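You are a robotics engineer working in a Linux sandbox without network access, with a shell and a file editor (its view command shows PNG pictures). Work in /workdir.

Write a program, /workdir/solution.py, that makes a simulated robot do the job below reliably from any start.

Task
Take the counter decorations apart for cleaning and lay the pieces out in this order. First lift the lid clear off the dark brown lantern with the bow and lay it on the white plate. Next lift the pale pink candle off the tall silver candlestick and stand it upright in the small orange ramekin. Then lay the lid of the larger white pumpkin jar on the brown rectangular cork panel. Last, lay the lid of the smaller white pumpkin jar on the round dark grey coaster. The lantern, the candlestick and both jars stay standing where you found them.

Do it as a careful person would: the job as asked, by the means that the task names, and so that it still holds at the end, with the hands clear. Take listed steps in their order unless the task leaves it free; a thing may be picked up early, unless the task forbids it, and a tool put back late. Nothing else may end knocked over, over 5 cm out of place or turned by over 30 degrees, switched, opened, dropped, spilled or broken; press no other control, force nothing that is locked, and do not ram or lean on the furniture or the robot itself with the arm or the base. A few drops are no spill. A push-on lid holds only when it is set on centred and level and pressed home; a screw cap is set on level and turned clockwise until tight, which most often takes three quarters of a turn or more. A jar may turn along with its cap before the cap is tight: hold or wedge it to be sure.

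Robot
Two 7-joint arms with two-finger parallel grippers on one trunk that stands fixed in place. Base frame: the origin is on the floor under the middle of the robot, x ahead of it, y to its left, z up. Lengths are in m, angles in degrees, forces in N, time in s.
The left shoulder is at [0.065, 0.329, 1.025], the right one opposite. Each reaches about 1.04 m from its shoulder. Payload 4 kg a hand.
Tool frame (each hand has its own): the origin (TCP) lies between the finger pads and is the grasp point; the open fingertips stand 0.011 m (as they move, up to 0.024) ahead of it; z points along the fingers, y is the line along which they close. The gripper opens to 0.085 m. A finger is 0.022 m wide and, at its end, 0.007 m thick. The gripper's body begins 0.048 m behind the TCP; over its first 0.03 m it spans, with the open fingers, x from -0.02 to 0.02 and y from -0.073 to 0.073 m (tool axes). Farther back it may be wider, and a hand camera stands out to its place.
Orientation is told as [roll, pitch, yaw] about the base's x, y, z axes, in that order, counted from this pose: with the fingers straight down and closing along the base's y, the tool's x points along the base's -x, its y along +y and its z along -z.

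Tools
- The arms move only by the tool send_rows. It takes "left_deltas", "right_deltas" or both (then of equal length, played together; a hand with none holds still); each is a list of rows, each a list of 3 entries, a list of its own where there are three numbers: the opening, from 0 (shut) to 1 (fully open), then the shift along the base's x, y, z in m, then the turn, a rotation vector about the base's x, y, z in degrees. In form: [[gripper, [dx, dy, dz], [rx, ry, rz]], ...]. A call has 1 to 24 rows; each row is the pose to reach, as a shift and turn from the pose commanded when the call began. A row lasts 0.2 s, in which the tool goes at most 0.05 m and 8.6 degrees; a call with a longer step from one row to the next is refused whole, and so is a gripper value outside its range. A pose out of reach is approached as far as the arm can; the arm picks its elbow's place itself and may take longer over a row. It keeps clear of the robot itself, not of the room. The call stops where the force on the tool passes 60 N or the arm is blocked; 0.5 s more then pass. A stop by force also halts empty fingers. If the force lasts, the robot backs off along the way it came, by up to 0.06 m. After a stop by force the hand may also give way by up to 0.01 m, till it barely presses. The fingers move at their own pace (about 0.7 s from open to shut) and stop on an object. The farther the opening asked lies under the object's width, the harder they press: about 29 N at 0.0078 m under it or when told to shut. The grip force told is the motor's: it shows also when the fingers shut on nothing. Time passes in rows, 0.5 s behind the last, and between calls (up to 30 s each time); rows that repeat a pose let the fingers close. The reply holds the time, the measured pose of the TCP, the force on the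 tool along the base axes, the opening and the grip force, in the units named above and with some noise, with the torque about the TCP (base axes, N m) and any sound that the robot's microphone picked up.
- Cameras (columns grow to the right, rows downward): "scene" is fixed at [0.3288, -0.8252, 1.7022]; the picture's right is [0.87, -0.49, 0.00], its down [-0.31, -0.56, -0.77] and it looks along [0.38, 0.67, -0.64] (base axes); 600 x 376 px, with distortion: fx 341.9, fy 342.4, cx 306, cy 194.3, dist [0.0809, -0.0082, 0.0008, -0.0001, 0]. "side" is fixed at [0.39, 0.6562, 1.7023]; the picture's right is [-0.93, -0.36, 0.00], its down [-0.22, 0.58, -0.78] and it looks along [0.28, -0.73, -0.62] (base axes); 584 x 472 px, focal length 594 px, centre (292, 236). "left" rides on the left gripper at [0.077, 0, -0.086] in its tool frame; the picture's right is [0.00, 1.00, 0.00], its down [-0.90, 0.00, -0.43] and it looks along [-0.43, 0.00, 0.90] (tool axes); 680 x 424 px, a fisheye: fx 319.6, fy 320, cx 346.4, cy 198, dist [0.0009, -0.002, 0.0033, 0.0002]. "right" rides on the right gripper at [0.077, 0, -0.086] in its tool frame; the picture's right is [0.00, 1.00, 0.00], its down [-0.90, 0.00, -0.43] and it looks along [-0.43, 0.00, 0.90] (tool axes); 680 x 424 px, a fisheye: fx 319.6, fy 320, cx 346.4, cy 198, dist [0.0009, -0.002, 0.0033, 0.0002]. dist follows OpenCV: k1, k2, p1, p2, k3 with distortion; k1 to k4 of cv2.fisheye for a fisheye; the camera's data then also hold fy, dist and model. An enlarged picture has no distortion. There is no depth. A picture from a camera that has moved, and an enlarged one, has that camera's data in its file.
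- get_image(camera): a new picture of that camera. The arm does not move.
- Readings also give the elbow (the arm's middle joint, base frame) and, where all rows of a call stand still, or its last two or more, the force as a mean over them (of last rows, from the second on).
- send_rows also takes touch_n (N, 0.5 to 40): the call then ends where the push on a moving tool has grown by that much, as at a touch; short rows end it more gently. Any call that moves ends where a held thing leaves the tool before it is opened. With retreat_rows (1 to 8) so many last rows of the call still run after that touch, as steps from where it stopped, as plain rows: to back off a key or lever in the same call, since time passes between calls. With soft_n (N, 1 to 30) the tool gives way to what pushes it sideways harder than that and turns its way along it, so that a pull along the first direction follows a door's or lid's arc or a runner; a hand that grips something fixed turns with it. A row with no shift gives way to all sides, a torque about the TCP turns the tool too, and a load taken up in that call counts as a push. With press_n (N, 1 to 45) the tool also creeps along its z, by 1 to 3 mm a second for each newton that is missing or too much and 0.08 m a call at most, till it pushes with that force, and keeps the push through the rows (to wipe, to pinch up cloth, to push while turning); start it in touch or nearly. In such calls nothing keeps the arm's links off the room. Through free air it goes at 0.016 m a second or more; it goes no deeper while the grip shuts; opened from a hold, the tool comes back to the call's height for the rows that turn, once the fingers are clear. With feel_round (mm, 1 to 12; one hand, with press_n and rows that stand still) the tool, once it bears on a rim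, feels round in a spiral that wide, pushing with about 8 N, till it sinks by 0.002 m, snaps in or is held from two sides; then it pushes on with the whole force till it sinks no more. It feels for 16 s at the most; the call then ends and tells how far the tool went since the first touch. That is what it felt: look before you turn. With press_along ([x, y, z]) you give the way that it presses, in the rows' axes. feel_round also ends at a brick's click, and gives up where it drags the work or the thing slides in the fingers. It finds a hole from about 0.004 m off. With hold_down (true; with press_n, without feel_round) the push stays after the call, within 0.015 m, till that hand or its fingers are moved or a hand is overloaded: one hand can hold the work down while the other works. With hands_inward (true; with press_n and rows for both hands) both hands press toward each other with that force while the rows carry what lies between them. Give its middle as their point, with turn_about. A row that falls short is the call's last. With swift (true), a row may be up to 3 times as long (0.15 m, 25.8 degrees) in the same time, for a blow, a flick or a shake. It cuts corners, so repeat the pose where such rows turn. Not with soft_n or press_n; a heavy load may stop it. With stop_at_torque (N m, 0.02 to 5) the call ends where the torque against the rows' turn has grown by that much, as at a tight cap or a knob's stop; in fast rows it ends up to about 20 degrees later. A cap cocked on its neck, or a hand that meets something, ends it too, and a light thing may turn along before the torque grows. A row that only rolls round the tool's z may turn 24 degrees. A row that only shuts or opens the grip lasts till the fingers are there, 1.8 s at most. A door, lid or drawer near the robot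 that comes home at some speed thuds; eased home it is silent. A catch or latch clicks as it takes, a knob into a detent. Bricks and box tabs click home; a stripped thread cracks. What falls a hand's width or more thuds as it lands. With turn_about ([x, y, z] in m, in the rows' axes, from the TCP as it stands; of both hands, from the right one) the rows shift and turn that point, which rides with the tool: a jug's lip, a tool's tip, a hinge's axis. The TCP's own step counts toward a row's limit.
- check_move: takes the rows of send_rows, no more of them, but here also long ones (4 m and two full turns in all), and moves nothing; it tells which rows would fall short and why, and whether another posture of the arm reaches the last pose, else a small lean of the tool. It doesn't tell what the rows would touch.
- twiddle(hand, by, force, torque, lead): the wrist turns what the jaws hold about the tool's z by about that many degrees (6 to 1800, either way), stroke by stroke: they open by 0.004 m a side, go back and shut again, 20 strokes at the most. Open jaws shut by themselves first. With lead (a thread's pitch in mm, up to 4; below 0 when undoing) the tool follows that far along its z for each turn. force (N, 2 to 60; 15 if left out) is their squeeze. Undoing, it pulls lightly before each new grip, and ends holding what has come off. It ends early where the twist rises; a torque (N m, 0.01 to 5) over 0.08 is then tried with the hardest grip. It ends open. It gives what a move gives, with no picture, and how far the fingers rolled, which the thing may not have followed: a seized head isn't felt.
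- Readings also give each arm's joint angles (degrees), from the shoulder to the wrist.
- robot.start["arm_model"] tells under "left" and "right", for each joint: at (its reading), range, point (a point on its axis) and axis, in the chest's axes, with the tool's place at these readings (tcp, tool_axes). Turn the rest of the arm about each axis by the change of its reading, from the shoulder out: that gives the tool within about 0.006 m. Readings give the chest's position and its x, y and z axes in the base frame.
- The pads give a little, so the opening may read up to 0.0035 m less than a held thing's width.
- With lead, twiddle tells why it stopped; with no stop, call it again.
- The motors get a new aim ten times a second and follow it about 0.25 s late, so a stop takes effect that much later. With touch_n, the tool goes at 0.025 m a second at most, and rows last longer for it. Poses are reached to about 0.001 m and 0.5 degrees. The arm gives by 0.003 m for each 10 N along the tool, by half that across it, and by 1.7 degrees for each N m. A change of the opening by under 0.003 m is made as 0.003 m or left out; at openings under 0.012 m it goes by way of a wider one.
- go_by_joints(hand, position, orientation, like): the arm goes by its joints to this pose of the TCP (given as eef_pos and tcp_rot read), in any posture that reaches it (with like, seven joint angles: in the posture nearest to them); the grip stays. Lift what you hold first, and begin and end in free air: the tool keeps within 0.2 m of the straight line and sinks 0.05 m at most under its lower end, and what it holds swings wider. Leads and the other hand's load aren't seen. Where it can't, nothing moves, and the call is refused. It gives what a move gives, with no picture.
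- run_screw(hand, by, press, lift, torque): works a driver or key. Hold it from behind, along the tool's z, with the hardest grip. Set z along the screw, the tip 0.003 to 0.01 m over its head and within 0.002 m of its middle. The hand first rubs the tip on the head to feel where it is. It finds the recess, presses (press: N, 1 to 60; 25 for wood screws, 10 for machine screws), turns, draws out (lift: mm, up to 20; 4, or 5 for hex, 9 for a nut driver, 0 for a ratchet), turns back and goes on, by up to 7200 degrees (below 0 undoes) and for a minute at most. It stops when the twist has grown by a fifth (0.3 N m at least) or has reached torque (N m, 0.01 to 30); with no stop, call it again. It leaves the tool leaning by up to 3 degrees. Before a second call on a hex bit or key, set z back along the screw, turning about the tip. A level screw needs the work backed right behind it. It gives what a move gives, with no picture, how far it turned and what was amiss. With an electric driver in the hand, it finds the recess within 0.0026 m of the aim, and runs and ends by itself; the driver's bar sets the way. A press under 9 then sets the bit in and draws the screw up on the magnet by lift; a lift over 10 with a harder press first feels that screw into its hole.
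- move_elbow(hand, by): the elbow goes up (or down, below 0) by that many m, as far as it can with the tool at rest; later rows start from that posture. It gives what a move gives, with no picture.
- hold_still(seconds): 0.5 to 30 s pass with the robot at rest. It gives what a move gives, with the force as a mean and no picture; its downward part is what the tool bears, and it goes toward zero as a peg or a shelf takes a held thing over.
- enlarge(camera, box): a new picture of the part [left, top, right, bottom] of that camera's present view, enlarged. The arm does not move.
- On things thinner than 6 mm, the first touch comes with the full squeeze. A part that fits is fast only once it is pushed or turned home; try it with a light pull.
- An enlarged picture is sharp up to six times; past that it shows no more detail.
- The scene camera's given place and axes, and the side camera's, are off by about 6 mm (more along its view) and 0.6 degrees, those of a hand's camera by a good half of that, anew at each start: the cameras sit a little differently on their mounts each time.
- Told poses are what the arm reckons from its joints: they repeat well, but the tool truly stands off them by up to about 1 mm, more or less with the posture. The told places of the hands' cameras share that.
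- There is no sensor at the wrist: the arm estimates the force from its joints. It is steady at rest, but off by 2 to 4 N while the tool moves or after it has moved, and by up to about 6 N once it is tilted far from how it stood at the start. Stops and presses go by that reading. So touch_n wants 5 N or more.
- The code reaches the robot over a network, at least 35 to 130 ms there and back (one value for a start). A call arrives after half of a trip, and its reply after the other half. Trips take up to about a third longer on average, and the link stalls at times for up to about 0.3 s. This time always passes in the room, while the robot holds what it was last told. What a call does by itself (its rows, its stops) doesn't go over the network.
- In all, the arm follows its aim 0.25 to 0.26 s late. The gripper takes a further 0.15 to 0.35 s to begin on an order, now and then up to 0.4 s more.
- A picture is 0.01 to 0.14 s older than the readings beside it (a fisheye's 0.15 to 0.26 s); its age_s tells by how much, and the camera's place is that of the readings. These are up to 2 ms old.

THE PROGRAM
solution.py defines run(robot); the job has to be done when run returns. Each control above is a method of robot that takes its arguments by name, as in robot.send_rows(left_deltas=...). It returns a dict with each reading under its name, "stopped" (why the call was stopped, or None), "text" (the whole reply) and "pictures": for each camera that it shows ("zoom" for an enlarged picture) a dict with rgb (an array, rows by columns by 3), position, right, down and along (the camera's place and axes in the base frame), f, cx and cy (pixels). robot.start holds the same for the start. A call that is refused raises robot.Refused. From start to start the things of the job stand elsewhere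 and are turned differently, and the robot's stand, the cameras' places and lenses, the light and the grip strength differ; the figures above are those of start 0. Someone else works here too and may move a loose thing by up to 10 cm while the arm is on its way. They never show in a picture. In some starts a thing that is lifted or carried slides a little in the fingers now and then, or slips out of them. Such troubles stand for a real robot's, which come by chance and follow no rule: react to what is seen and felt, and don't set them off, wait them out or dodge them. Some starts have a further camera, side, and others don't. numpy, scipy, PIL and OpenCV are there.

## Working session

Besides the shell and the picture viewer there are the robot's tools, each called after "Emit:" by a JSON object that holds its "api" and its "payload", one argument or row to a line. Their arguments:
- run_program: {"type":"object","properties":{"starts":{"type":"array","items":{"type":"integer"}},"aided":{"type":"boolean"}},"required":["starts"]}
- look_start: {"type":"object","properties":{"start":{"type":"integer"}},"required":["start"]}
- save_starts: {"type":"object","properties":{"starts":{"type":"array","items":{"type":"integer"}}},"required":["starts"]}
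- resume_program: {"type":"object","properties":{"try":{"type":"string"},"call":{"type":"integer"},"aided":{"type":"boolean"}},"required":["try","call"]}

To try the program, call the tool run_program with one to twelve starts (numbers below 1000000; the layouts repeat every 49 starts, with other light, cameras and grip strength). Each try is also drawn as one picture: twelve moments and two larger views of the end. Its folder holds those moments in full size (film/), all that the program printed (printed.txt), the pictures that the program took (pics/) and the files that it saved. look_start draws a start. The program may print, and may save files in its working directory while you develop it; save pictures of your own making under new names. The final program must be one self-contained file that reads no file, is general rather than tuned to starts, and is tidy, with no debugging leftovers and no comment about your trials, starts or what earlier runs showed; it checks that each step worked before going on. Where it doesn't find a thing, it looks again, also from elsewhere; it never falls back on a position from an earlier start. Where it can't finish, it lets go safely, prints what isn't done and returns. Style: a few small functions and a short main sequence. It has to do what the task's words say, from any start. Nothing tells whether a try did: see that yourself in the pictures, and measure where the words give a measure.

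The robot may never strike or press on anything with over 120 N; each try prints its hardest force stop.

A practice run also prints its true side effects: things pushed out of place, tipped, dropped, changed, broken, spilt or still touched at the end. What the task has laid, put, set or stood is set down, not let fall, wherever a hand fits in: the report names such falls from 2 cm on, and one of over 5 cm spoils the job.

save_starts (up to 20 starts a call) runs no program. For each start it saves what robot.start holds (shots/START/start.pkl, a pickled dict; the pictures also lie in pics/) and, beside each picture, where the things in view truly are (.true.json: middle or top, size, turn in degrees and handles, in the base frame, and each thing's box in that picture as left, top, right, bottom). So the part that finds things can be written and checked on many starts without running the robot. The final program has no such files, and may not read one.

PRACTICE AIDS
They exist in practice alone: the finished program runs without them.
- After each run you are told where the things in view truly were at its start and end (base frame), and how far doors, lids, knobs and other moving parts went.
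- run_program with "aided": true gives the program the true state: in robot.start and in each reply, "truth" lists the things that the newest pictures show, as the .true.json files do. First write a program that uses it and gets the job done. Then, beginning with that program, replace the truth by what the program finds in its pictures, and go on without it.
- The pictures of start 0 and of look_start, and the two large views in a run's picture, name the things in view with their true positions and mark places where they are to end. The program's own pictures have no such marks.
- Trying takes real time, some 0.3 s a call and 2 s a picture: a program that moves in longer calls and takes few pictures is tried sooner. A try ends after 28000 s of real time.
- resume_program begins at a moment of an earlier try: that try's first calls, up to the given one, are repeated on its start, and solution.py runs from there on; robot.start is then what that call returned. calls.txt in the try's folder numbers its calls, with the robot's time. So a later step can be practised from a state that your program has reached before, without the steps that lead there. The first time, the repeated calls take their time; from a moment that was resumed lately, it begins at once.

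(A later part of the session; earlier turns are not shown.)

```bash
cd /workdir; md5sum solution.py dev/clean.py; wc solution.py
```

```text
88d76f5dd4338c95c4143dbdf74c040f  solution.py
88d76f5dd4338c95c4143dbdf74c040f  dev/clean.py
  957  6236 49350 solution.py
```

Emit:
{"api": "run_program", "payload": {
  "starts": [769540,228246,430145,756049,686619,969557,284585,270624,677326,326713,485652,545244],
  "aided": false
}}

```text
start 769540: the program ran to its end; ended at 359 s after 139 calls; force stops 0; side effects: none; picture: runs/065_start769540/film.png
truly, at the start (base frame, m): lantern lid middle [0.62, 0.2, 1.154], turned -90.0 degrees; side plate middle [0.6, -0.02, 0.925], turned -90.0 degrees; mauve cone candle middle [0.62, 0.37, 1.265], turned -90.0 degrees; orange ramekin middle [0.818, 0.131, 0.938], turned 121.0 degrees; large pumpkin jar lid middle [0.88, -0.13, 1.131], turned -90.0 degrees; blistered cork panel middle [0.603, -0.219, 0.922], turned -177.0 degrees; small pumpkin jar lid middle [0.85, -0.345, 1.111], turned -90.0 degrees; slate coaster middle [0.626, -0.42, 0.918], turned 170.0 degrees; silver candlestick middle [0.62, 0.37, 1.065], turned -90.0 degrees; brown candle lantern middle [0.612, 0.2, 1.057], turned -90.0 degrees; sewing basket lid middle [0.629, -0.64, 1.094], turned to -0.0 degrees (shut 0.0, open 100.0); home catalogue middle [0.618, 0.643, 0.991], turned -96.0 degrees; home catalogue middle [0.619, 0.624, 0.952], turned -86.0 degrees; home catalogue middle [0.63, 0.633, 0.979], turned -90.0 degrees; home catalogue middle [0.632, 0.626, 0.967], turned -89.0 degrees; wicker sewing basket middle [0.63, -0.64, 0.997], turned -90.0 degrees
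truly, at the end (base frame, m): lantern lid middle [0.603, -0.02, 0.952], turned -90.0 degrees; side plate middle [0.6, -0.02, 0.925], turned -90.0 degrees; mauve cone candle middle [0.819, 0.133, 0.969], turned -86.0 degrees; orange ramekin middle [0.818, 0.131, 0.938], turned 121.0 degrees; large pumpkin jar lid middle [0.609, -0.217, 0.961], turned -118.0 degrees; blistered cork panel middle [0.603, -0.219, 0.922], turned -177.0 degrees; small pumpkin jar lid middle [0.632, -0.416, 0.953], turned -131.0 degrees; slate coaster middle [0.626, -0.42, 0.918], turned 170.0 degrees; silver candlestick middle [0.62, 0.37, 1.065], turned -90.0 degrees
truly, parts that move: sewing basket lid turns from 0 (shut) to 100 (open) degrees: -0 at the start, -0 to -0 on the way, -0 at the end; baking cabinet top drawer slides from 0 (shut) to 420 (open) mm: 0 at the start, 0 to 0 on the way, 0 at the end; china cupboard right door turns from 0 (shut) to 100 (open) degrees: 0 at the start, 0 to 0 on the way, 0 at the end

start 228246: the program ran to its end; ended at 475 s after 180 calls; force stops 0; side effects: none; picture: runs/065_start228246/film.png
truly, at the start (base frame, m): lantern lid middle [0.62, 0.15, 1.154], turned -90.0 degrees; side plate middle [0.554, -0.067, 0.925], turned 4.0 degrees; mauve cone candle middle [0.62, 0.32, 1.265], turned -90.0 degrees; orange ramekin middle [0.789, 0.068, 0.938], turned -156.0 degrees; large pumpkin jar lid middle [0.88, -0.18, 1.131], turned -90.0 degrees; blistered cork panel middle [0.62, -0.26, 0.922], turned 0.0 degrees; small pumpkin jar lid middle [0.85, -0.395, 1.111], turned -90.0 degrees; slate coaster middle [0.595, -0.401, 0.918], turned -45.0 degrees; silver candlestick middle [0.62, 0.32, 1.065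], turned -90.0 degrees; brown candle lantern middle [0.612, 0.15, 1.057], turned -90.0 degrees; home catalogue middle [0.618, 0.593, 0.991], turned -96.0 degrees; home catalogue middle [0.619, 0.574, 0.952], turned -86.0 degrees; home catalogue middle [0.63, 0.583, 0.979], turned -90.0 degrees; home catalogue middle [0.632, 0.576, 0.967], turned -89.0 degrees; home catalogue middle [0.624, 0.581, 0.937], turned -86.0 degrees; home catalogue middle [0.62, 0.586, 0.923], turned -95.0 degrees
truly, at the end (base frame, m): lantern lid middle [0.546, -0.065, 0.952], turned -122.0 degrees; side plate middle [0.554, -0.068, 0.925], turned 4.0 degrees; mauve cone candle middle [0.787, 0.072, 0.969], turned -68.0 degrees; orange ramekin middle [0.789, 0.068, 0.938], turned -156.0 degrees; large pumpkin jar lid middle [0.622, -0.257, 0.961], turned -113.0 degrees; blistered cork panel middle [0.62, -0.26, 0.922], turned 0.0 degrees; small pumpkin jar lid middle [0.595, -0.395, 0.953], turned -50.0 degrees; slate coaster middle [0.595, -0.401, 0.918], turned -45.0 degrees; silver candlestick middle [0.62, 0.32, 1.065], turned -90.0 degrees
truly, parts that move: sewing basket lid turns from 0 (shut) to 100 (open) degrees: -0 at the start, -0 to -0 on the way, -0 at the end; baking cabinet top drawer slides from 0 (shut) to 420 (open) mm: 0 at the start, 0 to 0 on the way, 0 at the end; china cupboard right door turns from 0 (shut) to 100 (open) degrees: 0 at the start, 0 to 0 on the way, 0 at the end
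Trouble: the left arm fell short: stopped in row 10 (left hand): the held thing left the tool; the commanded pose is now the measured one.

start 430145: the program ran to its end; ended at 368 s after 143 calls; force stops 0; side effects: none; picture: runs/065_start430145/film.png
truly, at the start (base frame, m): lantern lid middle [0.62, 0.15, 1.154], turned -90.0 degrees; side plate middle [0.6, -0.07, 0.925], turned -90.0 degrees; mauve cone candle middle [0.62, 0.32, 1.265], turned -90.0 degrees; orange ramekin middle [0.796, 0.133, 0.938], turned -39.0 degrees; large pumpkin jar lid middle [0.88, -0.18, 1.131], turned -90.0 degrees; blistered cork panel middle [0.571, -0.304, 0.922], turned -150.0 degrees; small pumpkin jar lid middle [0.85, -0.395, 1.111], turned -90.0 degrees; slate coaster middle [0.632, -0.48, 0.918], turned -89.0 degrees; silver candlestick middle [0.62, 0.32, 1.065], turned -90.0 degrees; brown candle lantern middle [0.612, 0.15, 1.057], turned -90.0 degrees; home catalogue middle [0.618, 0.593, 0.991], turned -96.0 degrees; home catalogue middle [0.619, 0.574, 0.952], turned -86.0 degrees; home catalogue middle [0.63, 0.583, 0.979], turned -90.0 degrees; home catalogue middle [0.632, 0.576, 0.967], turned -89.0 degrees; home catalogue middle [0.624, 0.581, 0.937], turned -86.0 degrees; home catalogue middle [0.62, 0.586, 0.923], turned -95.0 degrees
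truly, at the end (base frame, m): lantern lid middle [0.601, -0.072, 0.952], turned -89.0 degrees; side plate middle [0.6, -0.07, 0.925], turned -90.0 degrees; mauve cone candle middle [0.794, 0.139, 0.969], turned -55.0 degrees; orange ramekin middle [0.796, 0.133, 0.938], turned -39.0 degrees; large pumpkin jar lid middle [0.578, -0.3, 0.961], turned -126.0 degrees; blistered cork panel middle [0.571, -0.304, 0.922], turned -150.0 degrees; small pumpkin jar lid middle [0.637, -0.477, 0.953], turned -76.0 degrees; slate coaster middle [0.632, -0.479, 0.918], turned -89.0 degrees; silver candlestick middle [0.62, 0.32, 1.065], turned -90.0 degrees
truly, parts that move: sewing basket lid turns from 0 (shut) to 100 (open) degrees: -0 at the start, -0 to -0 on the way, -0 at the end; baking cabinet top drawer slides from 0 (shut) to 420 (open) mm: 0 at the start, 0 to 0 on the way, 0 at the end; china cupboard right door turns from 0 (shut) to 100 (open) degrees: 0 at the start, 0 to 0 on the way, 0 at the end

start 756049: the program ran to its end; ended at 431 s after 178 calls; force stops 0; side effects: none; picture: runs/065_start756049/film.png
truly, at the start (base frame, m): lantern lid middle [0.62, 0.2, 1.154], turned -90.0 degrees; side plate middle [0.624, 0.003, 0.925], turned 174.0 degrees; mauve cone candle middle [0.62, 0.37, 1.265], turned -90.0 degrees; orange ramekin middle [0.845, 0.135, 0.938], turned -6.0 degrees; large pumpkin jar lid middle [0.88, -0.13, 1.131], turned -90.0 degrees; blistered cork panel middle [0.602, -0.225, 0.922], turned -18.0 degrees; small pumpkin jar lid middle [0.85, -0.345, 1.111], turned -90.0 degrees; slate coaster middle [0.584, -0.418, 0.918], turned 129.0 degrees; silver candlestick middle [0.62, 0.37, 1.065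], turned -90.0 degrees; brown candle lantern middle [0.612, 0.2, 1.057], turned -90.0 degrees; sewing basket lid middle [0.629, -0.64, 1.094], turned to -0.0 degrees (shut 0.0, open 100.0); home catalogue middle [0.618, 0.643, 0.991], turned -96.0 degrees; home catalogue middle [0.619, 0.624, 0.952], turned -86.0 degrees; home catalogue middle [0.63, 0.633, 0.979], turned -90.0 degrees; home catalogue middle [0.632, 0.626, 0.967], turned -89.0 degrees; wicker sewing basket middle [0.63, -0.64, 0.997], turned -90.0 degrees
truly, at the end (base frame, m): lantern lid middle [0.627, 0.003, 0.952], turned -89.0 degrees; side plate middle [0.624, 0.003, 0.925], turned 174.0 degrees; mauve cone candle middle [0.845, 0.138, 0.969], turned -105.0 degrees; orange ramekin middle [0.845, 0.135, 0.938], turned -6.0 degrees; large pumpkin jar lid middle [0.608, -0.221, 0.961], turned -116.0 degrees; blistered cork panel middle [0.602, -0.225, 0.922], turned -18.0 degrees; small pumpkin jar lid middle [0.578, -0.41, 0.953], turned -75.0 degrees; slate coaster middle [0.584, -0.418, 0.918], turned 129.0 degrees; silver candlestick middle [0.62, 0.37, 1.065], turned -90.0 degrees
truly, parts that move: sewing basket lid turns from 0 (shut) to 100 (open) degrees: -0 at the start, -0 to -0 on the way, -0 at the end; baking cabinet top drawer slides from 0 (shut) to 420 (open) mm: 0 at the start, 0 to 0 on the way, 0 at the end; china cupboard right door turns from 0 (shut) to 100 (open) degrees: 0 at the start, 0 to 0 on the way, 0 at the end
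Trouble: the candle does not sit well in the fingers.

start 686619: the program ran to its end; ended at 428 s after 173 calls; force stops 0; side effects: none; picture: runs/065_start686619/film.png
truly, at the start (base frame, m): lantern lid middle [0.67, 0.2, 1.154], turned -90.0 degrees; side plate middle [0.603, -0.03, 0.925], turned -94.0 degrees; mauve cone candle middle [0.67, 0.37, 1.265], turned -90.0 degrees; orange ramekin middle [0.864, 0.248, 0.938], turned 170.0 degrees; large pumpkin jar lid middle [0.93, -0.13, 1.131], turned -90.0 degrees; blistered cork panel middle [0.67, -0.21, 0.922], turned 0.0 degrees; small pumpkin jar lid middle [0.9, -0.345, 1.111], turned -90.0 degrees; slate coaster middle [0.612, -0.346, 0.918], turned 90.0 degrees; silver candlestick middle [0.67, 0.37, 1.065], turned -90.0 degrees; brown candle lantern middle [0.662, 0.2, 1.057], turned -90.0 degrees; sewing basket lid middle [0.679, -0.64, 1.094], turned to -0.0 degrees (shut 0.0, open 100.0); home catalogue middle [0.668, 0.643, 0.991], turned -96.0 degrees; home catalogue middle [0.669, 0.624, 0.952], turned -86.0 degrees
truly, at the end (base frame, m): lantern lid middle [0.604, -0.03, 0.952], turned -89.0 degrees; side plate middle [0.603, -0.03, 0.925], turned -94.0 degrees; mauve cone candle middle [0.863, 0.246, 0.969], turned -75.0 degrees; orange ramekin middle [0.864, 0.248, 0.938], turned 170.0 degrees; large pumpkin jar lid middle [0.673, -0.213, 0.961], turned -101.0 degrees; blistered cork panel middle [0.67, -0.21, 0.922], turned 0.0 degrees; small pumpkin jar lid middle [0.61, -0.341, 0.953], turned -52.0 degrees; slate coaster middle [0.611, -0.345, 0.918], turned 90.0 degrees
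truly, parts that move: sewing basket lid turns from 0 (shut) to 100 (open) degrees: -0 at the start, -0 to -0 on the way, -0 at the end; baking cabinet top drawer slides from 0 (shut) to 420 (open) mm: 0 at the start, 0 to 0 on the way, 0 at the end; china cupboard right door turns from 0 (shut) to 100 (open) degrees: 0 at the start, 0 to 0 on the way, 0 at the end
Trouble: the right arm fell short: stopped in row 10 (right hand): the held thing left the tool; the commanded pose is now the measured one.

start 969557: the program ran to its end; ended at 430 s after 178 calls; force stops 0; side effects: none; picture: runs/065_start969557/film.png
truly, at the start (base frame, m): lantern lid middle [0.62, 0.15, 1.154], turned -90.0 degrees; side plate middle [0.6, -0.07, 0.925], turned -90.0 degrees; mauve cone candle middle [0.62, 0.32, 1.265], turned -90.0 degrees; orange ramekin middle [0.947, 0.013, 0.938], turned -7.0 degrees; large pumpkin jar lid middle [0.88, -0.18, 1.131], turned -90.0 degrees; blistered cork panel middle [0.62, -0.26, 0.922], turned 0.0 degrees; small pumpkin jar lid middle [0.85, -0.395, 1.111], turned -90.0 degrees; slate coaster middle [0.549, -0.458, 0.918], turned 10.0 degrees; silver candlestick middle [0.62, 0.32, 1.065], turned -90.0 degrees; brown candle lantern middle [0.612, 0.15, 1.057], turned -90.0 degrees; home catalogue middle [0.618, 0.593, 0.991], turned -96.0 degrees; home catalogue middle [0.619, 0.574, 0.952], turned -86.0 degrees; home catalogue middle [0.63, 0.583, 0.979], turned -90.0 degrees; home catalogue middle [0.632, 0.576, 0.967], turned -89.0 degrees; home catalogue middle [0.624, 0.581, 0.937], turned -86.0 degrees; home catalogue middle [0.62, 0.586, 0.923], turned -95.0 degrees
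truly, at the end (base frame, m): lantern lid middle [0.602, -0.07, 0.952], turned -90.0 degrees; side plate middle [0.6, -0.07, 0.925], turned -90.0 degrees; mauve cone candle middle [0.947, 0.015, 0.969], turned -122.0 degrees; orange ramekin middle [0.947, 0.013, 0.938], turned -7.0 degrees; large pumpkin jar lid middle [0.624, -0.257, 0.961], turned -116.0 degrees; blistered cork panel middle [0.62, -0.26, 0.922], turned 0.0 degrees; small pumpkin jar lid middle [0.547, -0.449, 0.953], turned -65.0 degrees; slate coaster middle [0.549, -0.458, 0.918], turned 9.0 degrees; silver candlestick middle [0.62, 0.32, 1.065], turned -90.0 degrees
truly, parts that move: sewing basket lid turns from 0 (shut) to 100 (open) degrees: -0 at the start, -0 to -0 on the way, -0 at the end; baking cabinet top drawer slides from 0 (shut) to 420 (open) mm: 0 at the start, 0 to 0 on the way, 0 at the end; china cupboard right door turns from 0 (shut) to 100 (open) degrees: 0 at the start, 0 to 0 on the way, 0 at the end
Trouble: the left arm fell short: stopped in row 9 (left hand): the held thing left the tool; the commanded pose is now the measured one.

start 284585: the program ran to its end; ended at 431 s after 175 calls; force stops 0; side effects: none; picture: runs/065_start284585/film.png
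truly, at the start (base frame, m): lantern lid middle [0.62, 0.2, 1.154], turned -90.0 degrees; side plate middle [0.59, 0.001, 0.925], turned 85.0 degrees; mauve cone candle middle [0.62, 0.37, 1.265], turned -90.0 degrees; orange ramekin middle [0.829, 0.254, 0.938], turned -56.0 degrees; large pumpkin jar lid middle [0.88, -0.13, 1.131], turned -90.0 degrees; blistered cork panel middle [0.62, -0.21, 0.922], turned 0.0 degrees; small pumpkin jar lid middle [0.85, -0.345, 1.111], turned -90.0 degrees; slate coaster middle [0.686, -0.349, 0.918], turned 169.0 degrees; silver candlestick middle [0.62, 0.37, 1.065], turned -90.0 degrees; brown candle lantern middle [0.612, 0.2, 1.057], turned -90.0 degrees; sewing basket lid middle [0.629, -0.64, 1.094], turned to -0.0 degrees (shut 0.0, open 100.0); home catalogue middle [0.618, 0.643, 0.991], turned -96.0 degrees; home catalogue middle [0.619, 0.624, 0.952], turned -86.0 degrees; home catalogue middle [0.63, 0.633, 0.979], turned -90.0 degrees; home catalogue middle [0.632, 0.626, 0.967], turned -89.0 degrees; wicker sewing basket middle [0.63, -0.64, 0.997], turned -90.0 degrees
truly, at the end (base frame, m): lantern lid middle [0.591, 0.001, 0.952], turned -90.0 degrees; side plate middle [0.59, 0.001, 0.925], turned 86.0 degrees; mauve cone candle middle [0.829, 0.257, 0.969], turned -70.0 degrees; orange ramekin middle [0.829, 0.254, 0.938], turned -56.0 degrees; large pumpkin jar lid middle [0.626, -0.207, 0.961], turned -109.0 degrees; blistered cork panel middle [0.62, -0.21, 0.922], turned 0.0 degrees; small pumpkin jar lid middle [0.683, -0.341, 0.953], turned -66.0 degrees; slate coaster middle [0.686, -0.349, 0.918], turned 169.0 degrees; silver candlestick middle [0.62, 0.37, 1.065], turned -90.0 degrees
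truly, parts that move: sewing basket lid turns from 0 (shut) to 100 (open) degrees: -0 at the start, -0 to -0 on the way, -0 at the end; baking cabinet top drawer slides from 0 (shut) to 420 (open) mm: 0 at the start, 0 to 0 on the way, 0 at the end; china cupboard right door turns from 0 (shut) to 100 (open) degrees: 0 at the start, 0 to 0 on the way, 0 at the end
Trouble: the right arm fell short: stopped in row 8 (right hand): the held thing left the tool; the commanded pose is now the measured one.

start 270624: the program ran to its end; ended at 433 s after 178 calls; force stops 0; side effects: none; picture: runs/065_start270624/film.png
truly, at the start (base frame, m): lantern lid middle [0.67, 0.25, 1.154], turned -90.0 degrees; side plate middle [0.65, 0.03, 0.925], turned -90.0 degrees; mauve cone candle middle [0.67, 0.42, 1.265], turned -90.0 degrees; orange ramekin middle [0.839, 0.326, 0.938], turned -99.0 degrees; large pumpkin jar lid middle [0.93, -0.08, 1.131], turned -90.0 degrees; blistered cork panel middle [0.618, -0.177, 0.922], turned -6.0 degrees; small pumpkin jar lid middle [0.9, -0.295, 1.111], turned -90.0 degrees; slate coaster middle [0.729, -0.347, 0.918], turned -15.0 degrees; brown candle lantern middle [0.662, 0.25, 1.057], turned -90.0 degrees; silver candlestick middle [0.67, 0.42, 1.065], turned -90.0 degrees; sewing basket lid middle [0.679, -0.59, 1.094], turned to -0.0 degrees (shut 0.0, open 100.0); wicker sewing basket middle [0.68, -0.59, 0.997], turned -90.0 degrees
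truly, at the end (base frame, m): lantern lid middle [0.65, 0.03, 0.952], turned -90.0 degrees; side plate middle [0.65, 0.03, 0.925], turned -90.0 degrees; mauve cone candle middle [0.841, 0.325, 0.969], turned -105.0 degrees; orange ramekin middle [0.839, 0.326, 0.938], turned -99.0 degrees; large pumpkin jar lid middle [0.618, -0.173, 0.961], turned -109.0 degrees; blistered cork panel middle [0.618, -0.177, 0.922], turned -6.0 degrees; small pumpkin jar lid middle [0.729, -0.337, 0.953], turned -90.0 degrees; slate coaster middle [0.729, -0.347, 0.918], turned -15.0 degrees
truly, parts that move: sewing basket lid turns from 0 (shut) to 100 (open) degrees: -0 at the start, -0 to -0 on the way, -0 at the end; baking cabinet top drawer slides from 0 (shut) to 420 (open) mm: 0 at the start, 0 to 0 on the way, 0 at the end; china cupboard right door turns from 0 (shut) to 100 (open) degrees: 0 at the start, 0 to 0 on the way, 0 at the end
Trouble: there is no room for the right hand.

start 677326: the program ran to its end; ended at 357 s after 140 calls; force stops 0; side effects: none; picture: runs/065_start677326/film.png
truly, at the start (base frame, m): lantern lid middle [0.62, 0.2, 1.154], turned -90.0 degrees; side plate middle [0.6, -0.02, 0.925], turned -90.0 degrees; mauve cone candle middle [0.62, 0.37, 1.265], turned -90.0 degrees; orange ramekin middle [0.836, 0.146, 0.938], turned 153.0 degrees; large pumpkin jar lid middle [0.88, -0.13, 1.131], turned -90.0 degrees; blistered cork panel middle [0.62, -0.21, 0.922], turned 0.0 degrees; small pumpkin jar lid middle [0.85, -0.345, 1.111], turned -90.0 degrees; slate coaster middle [0.649, -0.415, 0.918], turned 157.0 degrees; silver candlestick middle [0.62, 0.37, 1.065], turned -90.0 degrees; brown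 candle lantern middle [0.612, 0.2, 1.057], turned -90.0 degrees; sewing basket lid middle [0.629, -0.64, 1.094], turned to -0.0 degrees (shut 0.0, open 100.0); home catalogue middle [0.618, 0.643, 0.991], turned -96.0 degrees; home catalogue middle [0.619, 0.624, 0.952], turned -86.0 degrees; home catalogue middle [0.63, 0.633, 0.979], turned -90.0 degrees; home catalogue middle [0.632, 0.626, 0.967], turned -89.0 degrees; wicker sewing basket middle [0.63, -0.64, 0.997], turned -90.0 degrees
truly, at the end (base frame, m): lantern lid middle [0.599, -0.02, 0.952], turned -89.0 degrees; side plate middle [0.6, -0.02, 0.925], turned -90.0 degrees; mauve cone candle middle [0.838, 0.147, 0.969], turned -92.0 degrees; orange ramekin middle [0.836, 0.146, 0.938], turned 152.0 degrees; large pumpkin jar lid middle [0.625, -0.209, 0.961], turned -114.0 degrees; blistered cork panel middle [0.62, -0.21, 0.922], turned 0.0 degrees; small pumpkin jar lid middle [0.654, -0.411, 0.953], turned -124.0 degrees; slate coaster middle [0.649, -0.415, 0.918], turned 157.0 degrees; silver candlestick middle [0.62, 0.37, 1.065], turned -90.0 degrees
truly, parts that move: sewing basket lid turns from 0 (shut) to 100 (open) degrees: -0 at the start, -0 to -0 on the way, -0 at the end; baking cabinet top drawer slides from 0 (shut) to 420 (open) mm: 0 at the start, 0 to 0 on the way, 0 at the end; china cupboard right door turns from 0 (shut) to 100 (open) degrees: 0 at the start, 0 to 0 on the way, 0 at the end

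start 326713: the program ran to its end; ended at 353 s after 142 calls; force stops 0; side effects: none; picture: runs/065_start326713/film.png
truly, at the start (base frame, m): lantern lid middle [0.62, 0.2, 1.154], turned -90.0 degrees; side plate middle [0.6, -0.02, 0.925], turned -90.0 degrees; mauve cone candle middle [0.62, 0.37, 1.265], turned -90.0 degrees; orange ramekin middle [0.812, 0.266, 0.938], turned -1.0 degrees; large pumpkin jar lid middle [0.88, -0.13, 1.131], turned -90.0 degrees; blistered cork panel middle [0.62, -0.21, 0.922], turned 0.0 degrees; small pumpkin jar lid middle [0.85, -0.345, 1.111], turned -90.0 degrees; slate coaster middle [0.673, -0.42, 0.918], turned -25.0 degrees; silver candlestick middle [0.62, 0.37, 1.065], turned -90.0 degrees; brown candle lantern middle [0.612, 0.2, 1.057], turned -90.0 degrees; sewing basket lid middle [0.629, -0.64, 1.094], turned to -0.0 degrees (shut 0.0, open 100.0); home catalogue middle [0.618, 0.643, 0.991], turned -96.0 degrees; home catalogue middle [0.619, 0.624, 0.952], turned -86.0 degrees; home catalogue middle [0.63, 0.633, 0.979], turned -90.0 degrees; home catalogue middle [0.632, 0.626, 0.967], turned -89.0 degrees; wicker sewing basket middle [0.63, -0.64, 0.997], turned -90.0 degrees
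truly, at the end (base frame, m): lantern lid middle [0.603, -0.02, 0.952], turned -90.0 degrees; side plate middle [0.6, -0.02, 0.925], turned -90.0 degrees; mauve cone candle middle [0.813, 0.266, 0.969], turned -69.0 degrees; orange ramekin middle [0.812, 0.266, 0.938], turned -1.0 degrees; large pumpkin jar lid middle [0.626, -0.208, 0.961], turned -113.0 degrees; blistered cork panel middle [0.62, -0.21, 0.922], turned 0.0 degrees; small pumpkin jar lid middle [0.678, -0.416, 0.953], turned -121.0 degrees; slate coaster middle [0.673, -0.42, 0.918], turned -25.0 degrees; silver candlestick middle [0.62, 0.37, 1.065], turned -90.0 degrees
truly, parts that move: sewing basket lid turns from 0 (shut) to 100 (open) degrees: -0 at the start, -0 to -0 on the way, -0 at the end; baking cabinet top drawer slides from 0 (shut) to 420 (open) mm: 0 at the start, 0 to 0 on the way, 0 at the end; china cupboard right door turns from 0 (shut) to 100 (open) degrees: 0 at the start, 0 to 0 on the way, 0 at the end

start 485652: the program ran to its end; ended at 376 s after 140 calls; force stops 0; side effects: none; picture: runs/065_start485652/film.png
truly, at the start (base frame, m): lantern lid middle [0.67, 0.2, 1.154], turned -90.0 degrees; side plate middle [0.605, -0.011, 0.925], turned -175.0 degrees; mauve cone candle middle [0.67, 0.37, 1.265], turned -90.0 degrees; orange ramekin middle [0.824, 0.219, 0.938], turned 22.0 degrees; large pumpkin jar lid middle [0.93, -0.13, 1.131], turned -90.0 degrees; blistered cork panel middle [0.67, -0.21, 0.922], turned 0.0 degrees; small pumpkin jar lid middle [0.9, -0.345, 1.111], turned -90.0 degrees; slate coaster middle [0.709, -0.357, 0.918], turned 96.0 degrees; silver candlestick middle [0.67, 0.37, 1.065], turned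 -90.0 degrees; brown candle lantern middle [0.662, 0.2, 1.057], turned -90.0 degrees; sewing basket lid middle [0.679, -0.64, 1.094], turned to -0.0 degrees (shut 0.0, open 100.0); home catalogue middle [0.668, 0.643, 0.991], turned -96.0 degrees; home catalogue middle [0.669, 0.624, 0.952], turned -86.0 degrees
truly, at the end (base frame, m): lantern lid middle [0.605, -0.01, 0.952], turned -89.0 degrees; side plate middle [0.605, -0.011, 0.925], turned -175.0 degrees; mauve cone candle middle [0.828, 0.218, 0.969], turned -55.0 degrees; orange ramekin middle [0.824, 0.219, 0.938], turned 22.0 degrees; large pumpkin jar lid middle [0.674, -0.208, 0.961], turned -108.0 degrees; blistered cork panel middle [0.67, -0.21, 0.922], turned 0.0 degrees; small pumpkin jar lid middle [0.705, -0.348, 0.953], turned -70.0 degrees; slate coaster middle [0.709, -0.357, 0.918], turned 96.0 degrees
truly, parts that move: sewing basket lid turns from 0 (shut) to 100 (open) degrees: -0 at the start, -0 to -0 on the way, -0 at the end; baking cabinet top drawer slides from 0 (shut) to 420 (open) mm: 0 at the start, 0 to 0 on the way, 0 at the end; china cupboard right door turns from 0 (shut) to 100 (open) degrees: 0 at the start, 0 to 0 on the way, 0 at the end

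start 545244: the program ran to its end; ended at 356 s after 138 calls; force stops 0; side effects: none; picture: runs/065_start545244/film.png
truly, at the start (base frame, m): lantern lid middle [0.62, 0.2, 1.154], turned -90.0 degrees; side plate middle [0.6, -0.02, 0.925], turned -90.0 degrees; mauve cone candle middle [0.62, 0.37, 1.265], turned -90.0 degrees; orange ramekin middle [0.947, 0.054, 0.938], turned 110.0 degrees; large pumpkin jar lid middle [0.88, -0.13, 1.131], turned -90.0 degrees; blistered cork panel middle [0.62, -0.21, 0.922], turned 0.0 degrees; small pumpkin jar lid middle [0.85, -0.345, 1.111], turned -90.0 degrees; slate coaster middle [0.569, -0.337, 0.918], turned 7.0 degrees; silver candlestick middle [0.62, 0.37, 1.065], turned -90.0 degrees; brown candle lantern middle [0.612, 0.2, 1.057], turned -90.0 degrees; sewing basket lid middle [0.629, -0.64, 1.094], turned to -0.0 degrees (shut 0.0, open 100.0); home catalogue middle [0.618, 0.643, 0.991], turned -96.0 degrees; home catalogue middle [0.619, 0.624, 0.952], turned -86.0 degrees; home catalogue middle [0.63, 0.633, 0.979], turned -90.0 degrees; home catalogue middle [0.632, 0.626, 0.967], turned -89.0 degrees; wicker sewing basket middle [0.63, -0.64, 0.997], turned -90.0 degrees
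truly, at the end (base frame, m): lantern lid middle [0.599, -0.018, 0.952], turned -89.0 degrees; side plate middle [0.6, -0.02, 0.925], turned -90.0 degrees; mauve cone candle middle [0.949, 0.057, 0.969], turned -131.0 degrees; orange ramekin middle [0.947, 0.054, 0.938], turned 110.0 degrees; large pumpkin jar lid middle [0.625, -0.211, 0.961], turned -114.0 degrees; blistered cork panel middle [0.62, -0.21, 0.922], turned 0.0 degrees; small pumpkin jar lid middle [0.57, -0.333, 0.953], turned -46.0 degrees; slate coaster middle [0.569, -0.337, 0.918], turned 7.0 degrees; silver candlestick middle [0.62, 0.37, 1.065], turned -90.0 degrees
truly, parts that move: sewing basket lid turns from 0 (shut) to 100 (open) degrees: -0 at the start, -0 to -0 on the way, -0 at the end; baking cabinet top drawer slides from 0 (shut) to 420 (open) mm: 0 at the start, 0 to 0 on the way, 0 at the end; china cupboard right door turns from 0 (shut) to 100 (open) degrees: 0 at the start, 0 to 0 on the way, 0 at the end
```

```bash
cd /workdir; md5sum solution.py; for d in runs/065_*; do echo "== $d"; cat $d/printed.txt; done; ls runs/065_start228246 runs/065_start228246/film
```

```text
88d76f5dd4338c95c4143dbdf74c040f  solution.py
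== runs/065_start228246
Trouble: the left arm fell short: stopped in row 10 (left hand): the held thing left the tool; the commanded pose is now the measured one.
== runs/065_start270624
Trouble: there is no room for the right hand.
== runs/065_start284585
Trouble: the right arm fell short: stopped in row 8 (right hand): the held thing left the tool; the commanded pose is now the measured one.
== runs/065_start326713
== runs/065_start430145
== runs/065_start485652
== runs/065_start545244
== runs/065_start677326
== runs/065_start686619
Trouble: the right arm fell short: stopped in row 10 (right hand): the held thing left the tool; the commanded pose is now the measured one.
== runs/065_start756049
Trouble: the candle does not sit well in the fingers.
== runs/065_start769540
== runs/065_start969557
Trouble: the left arm fell short: stopped in row 9 (left hand): the held thing left the tool; the commanded pose is now the measured one.
runs/065_start228246:
calls.txt
film
film.png
pics
printed.txt
solution.py

runs/065_start228246/film:
00_0s.png
01_27s.png
02_45s.png
03_94s.png
04_114s.png
05_133s.png
06_197s.png
07_236s.png
08_282s.png
09_333s.png
10_400s.png
11_475s.png
```

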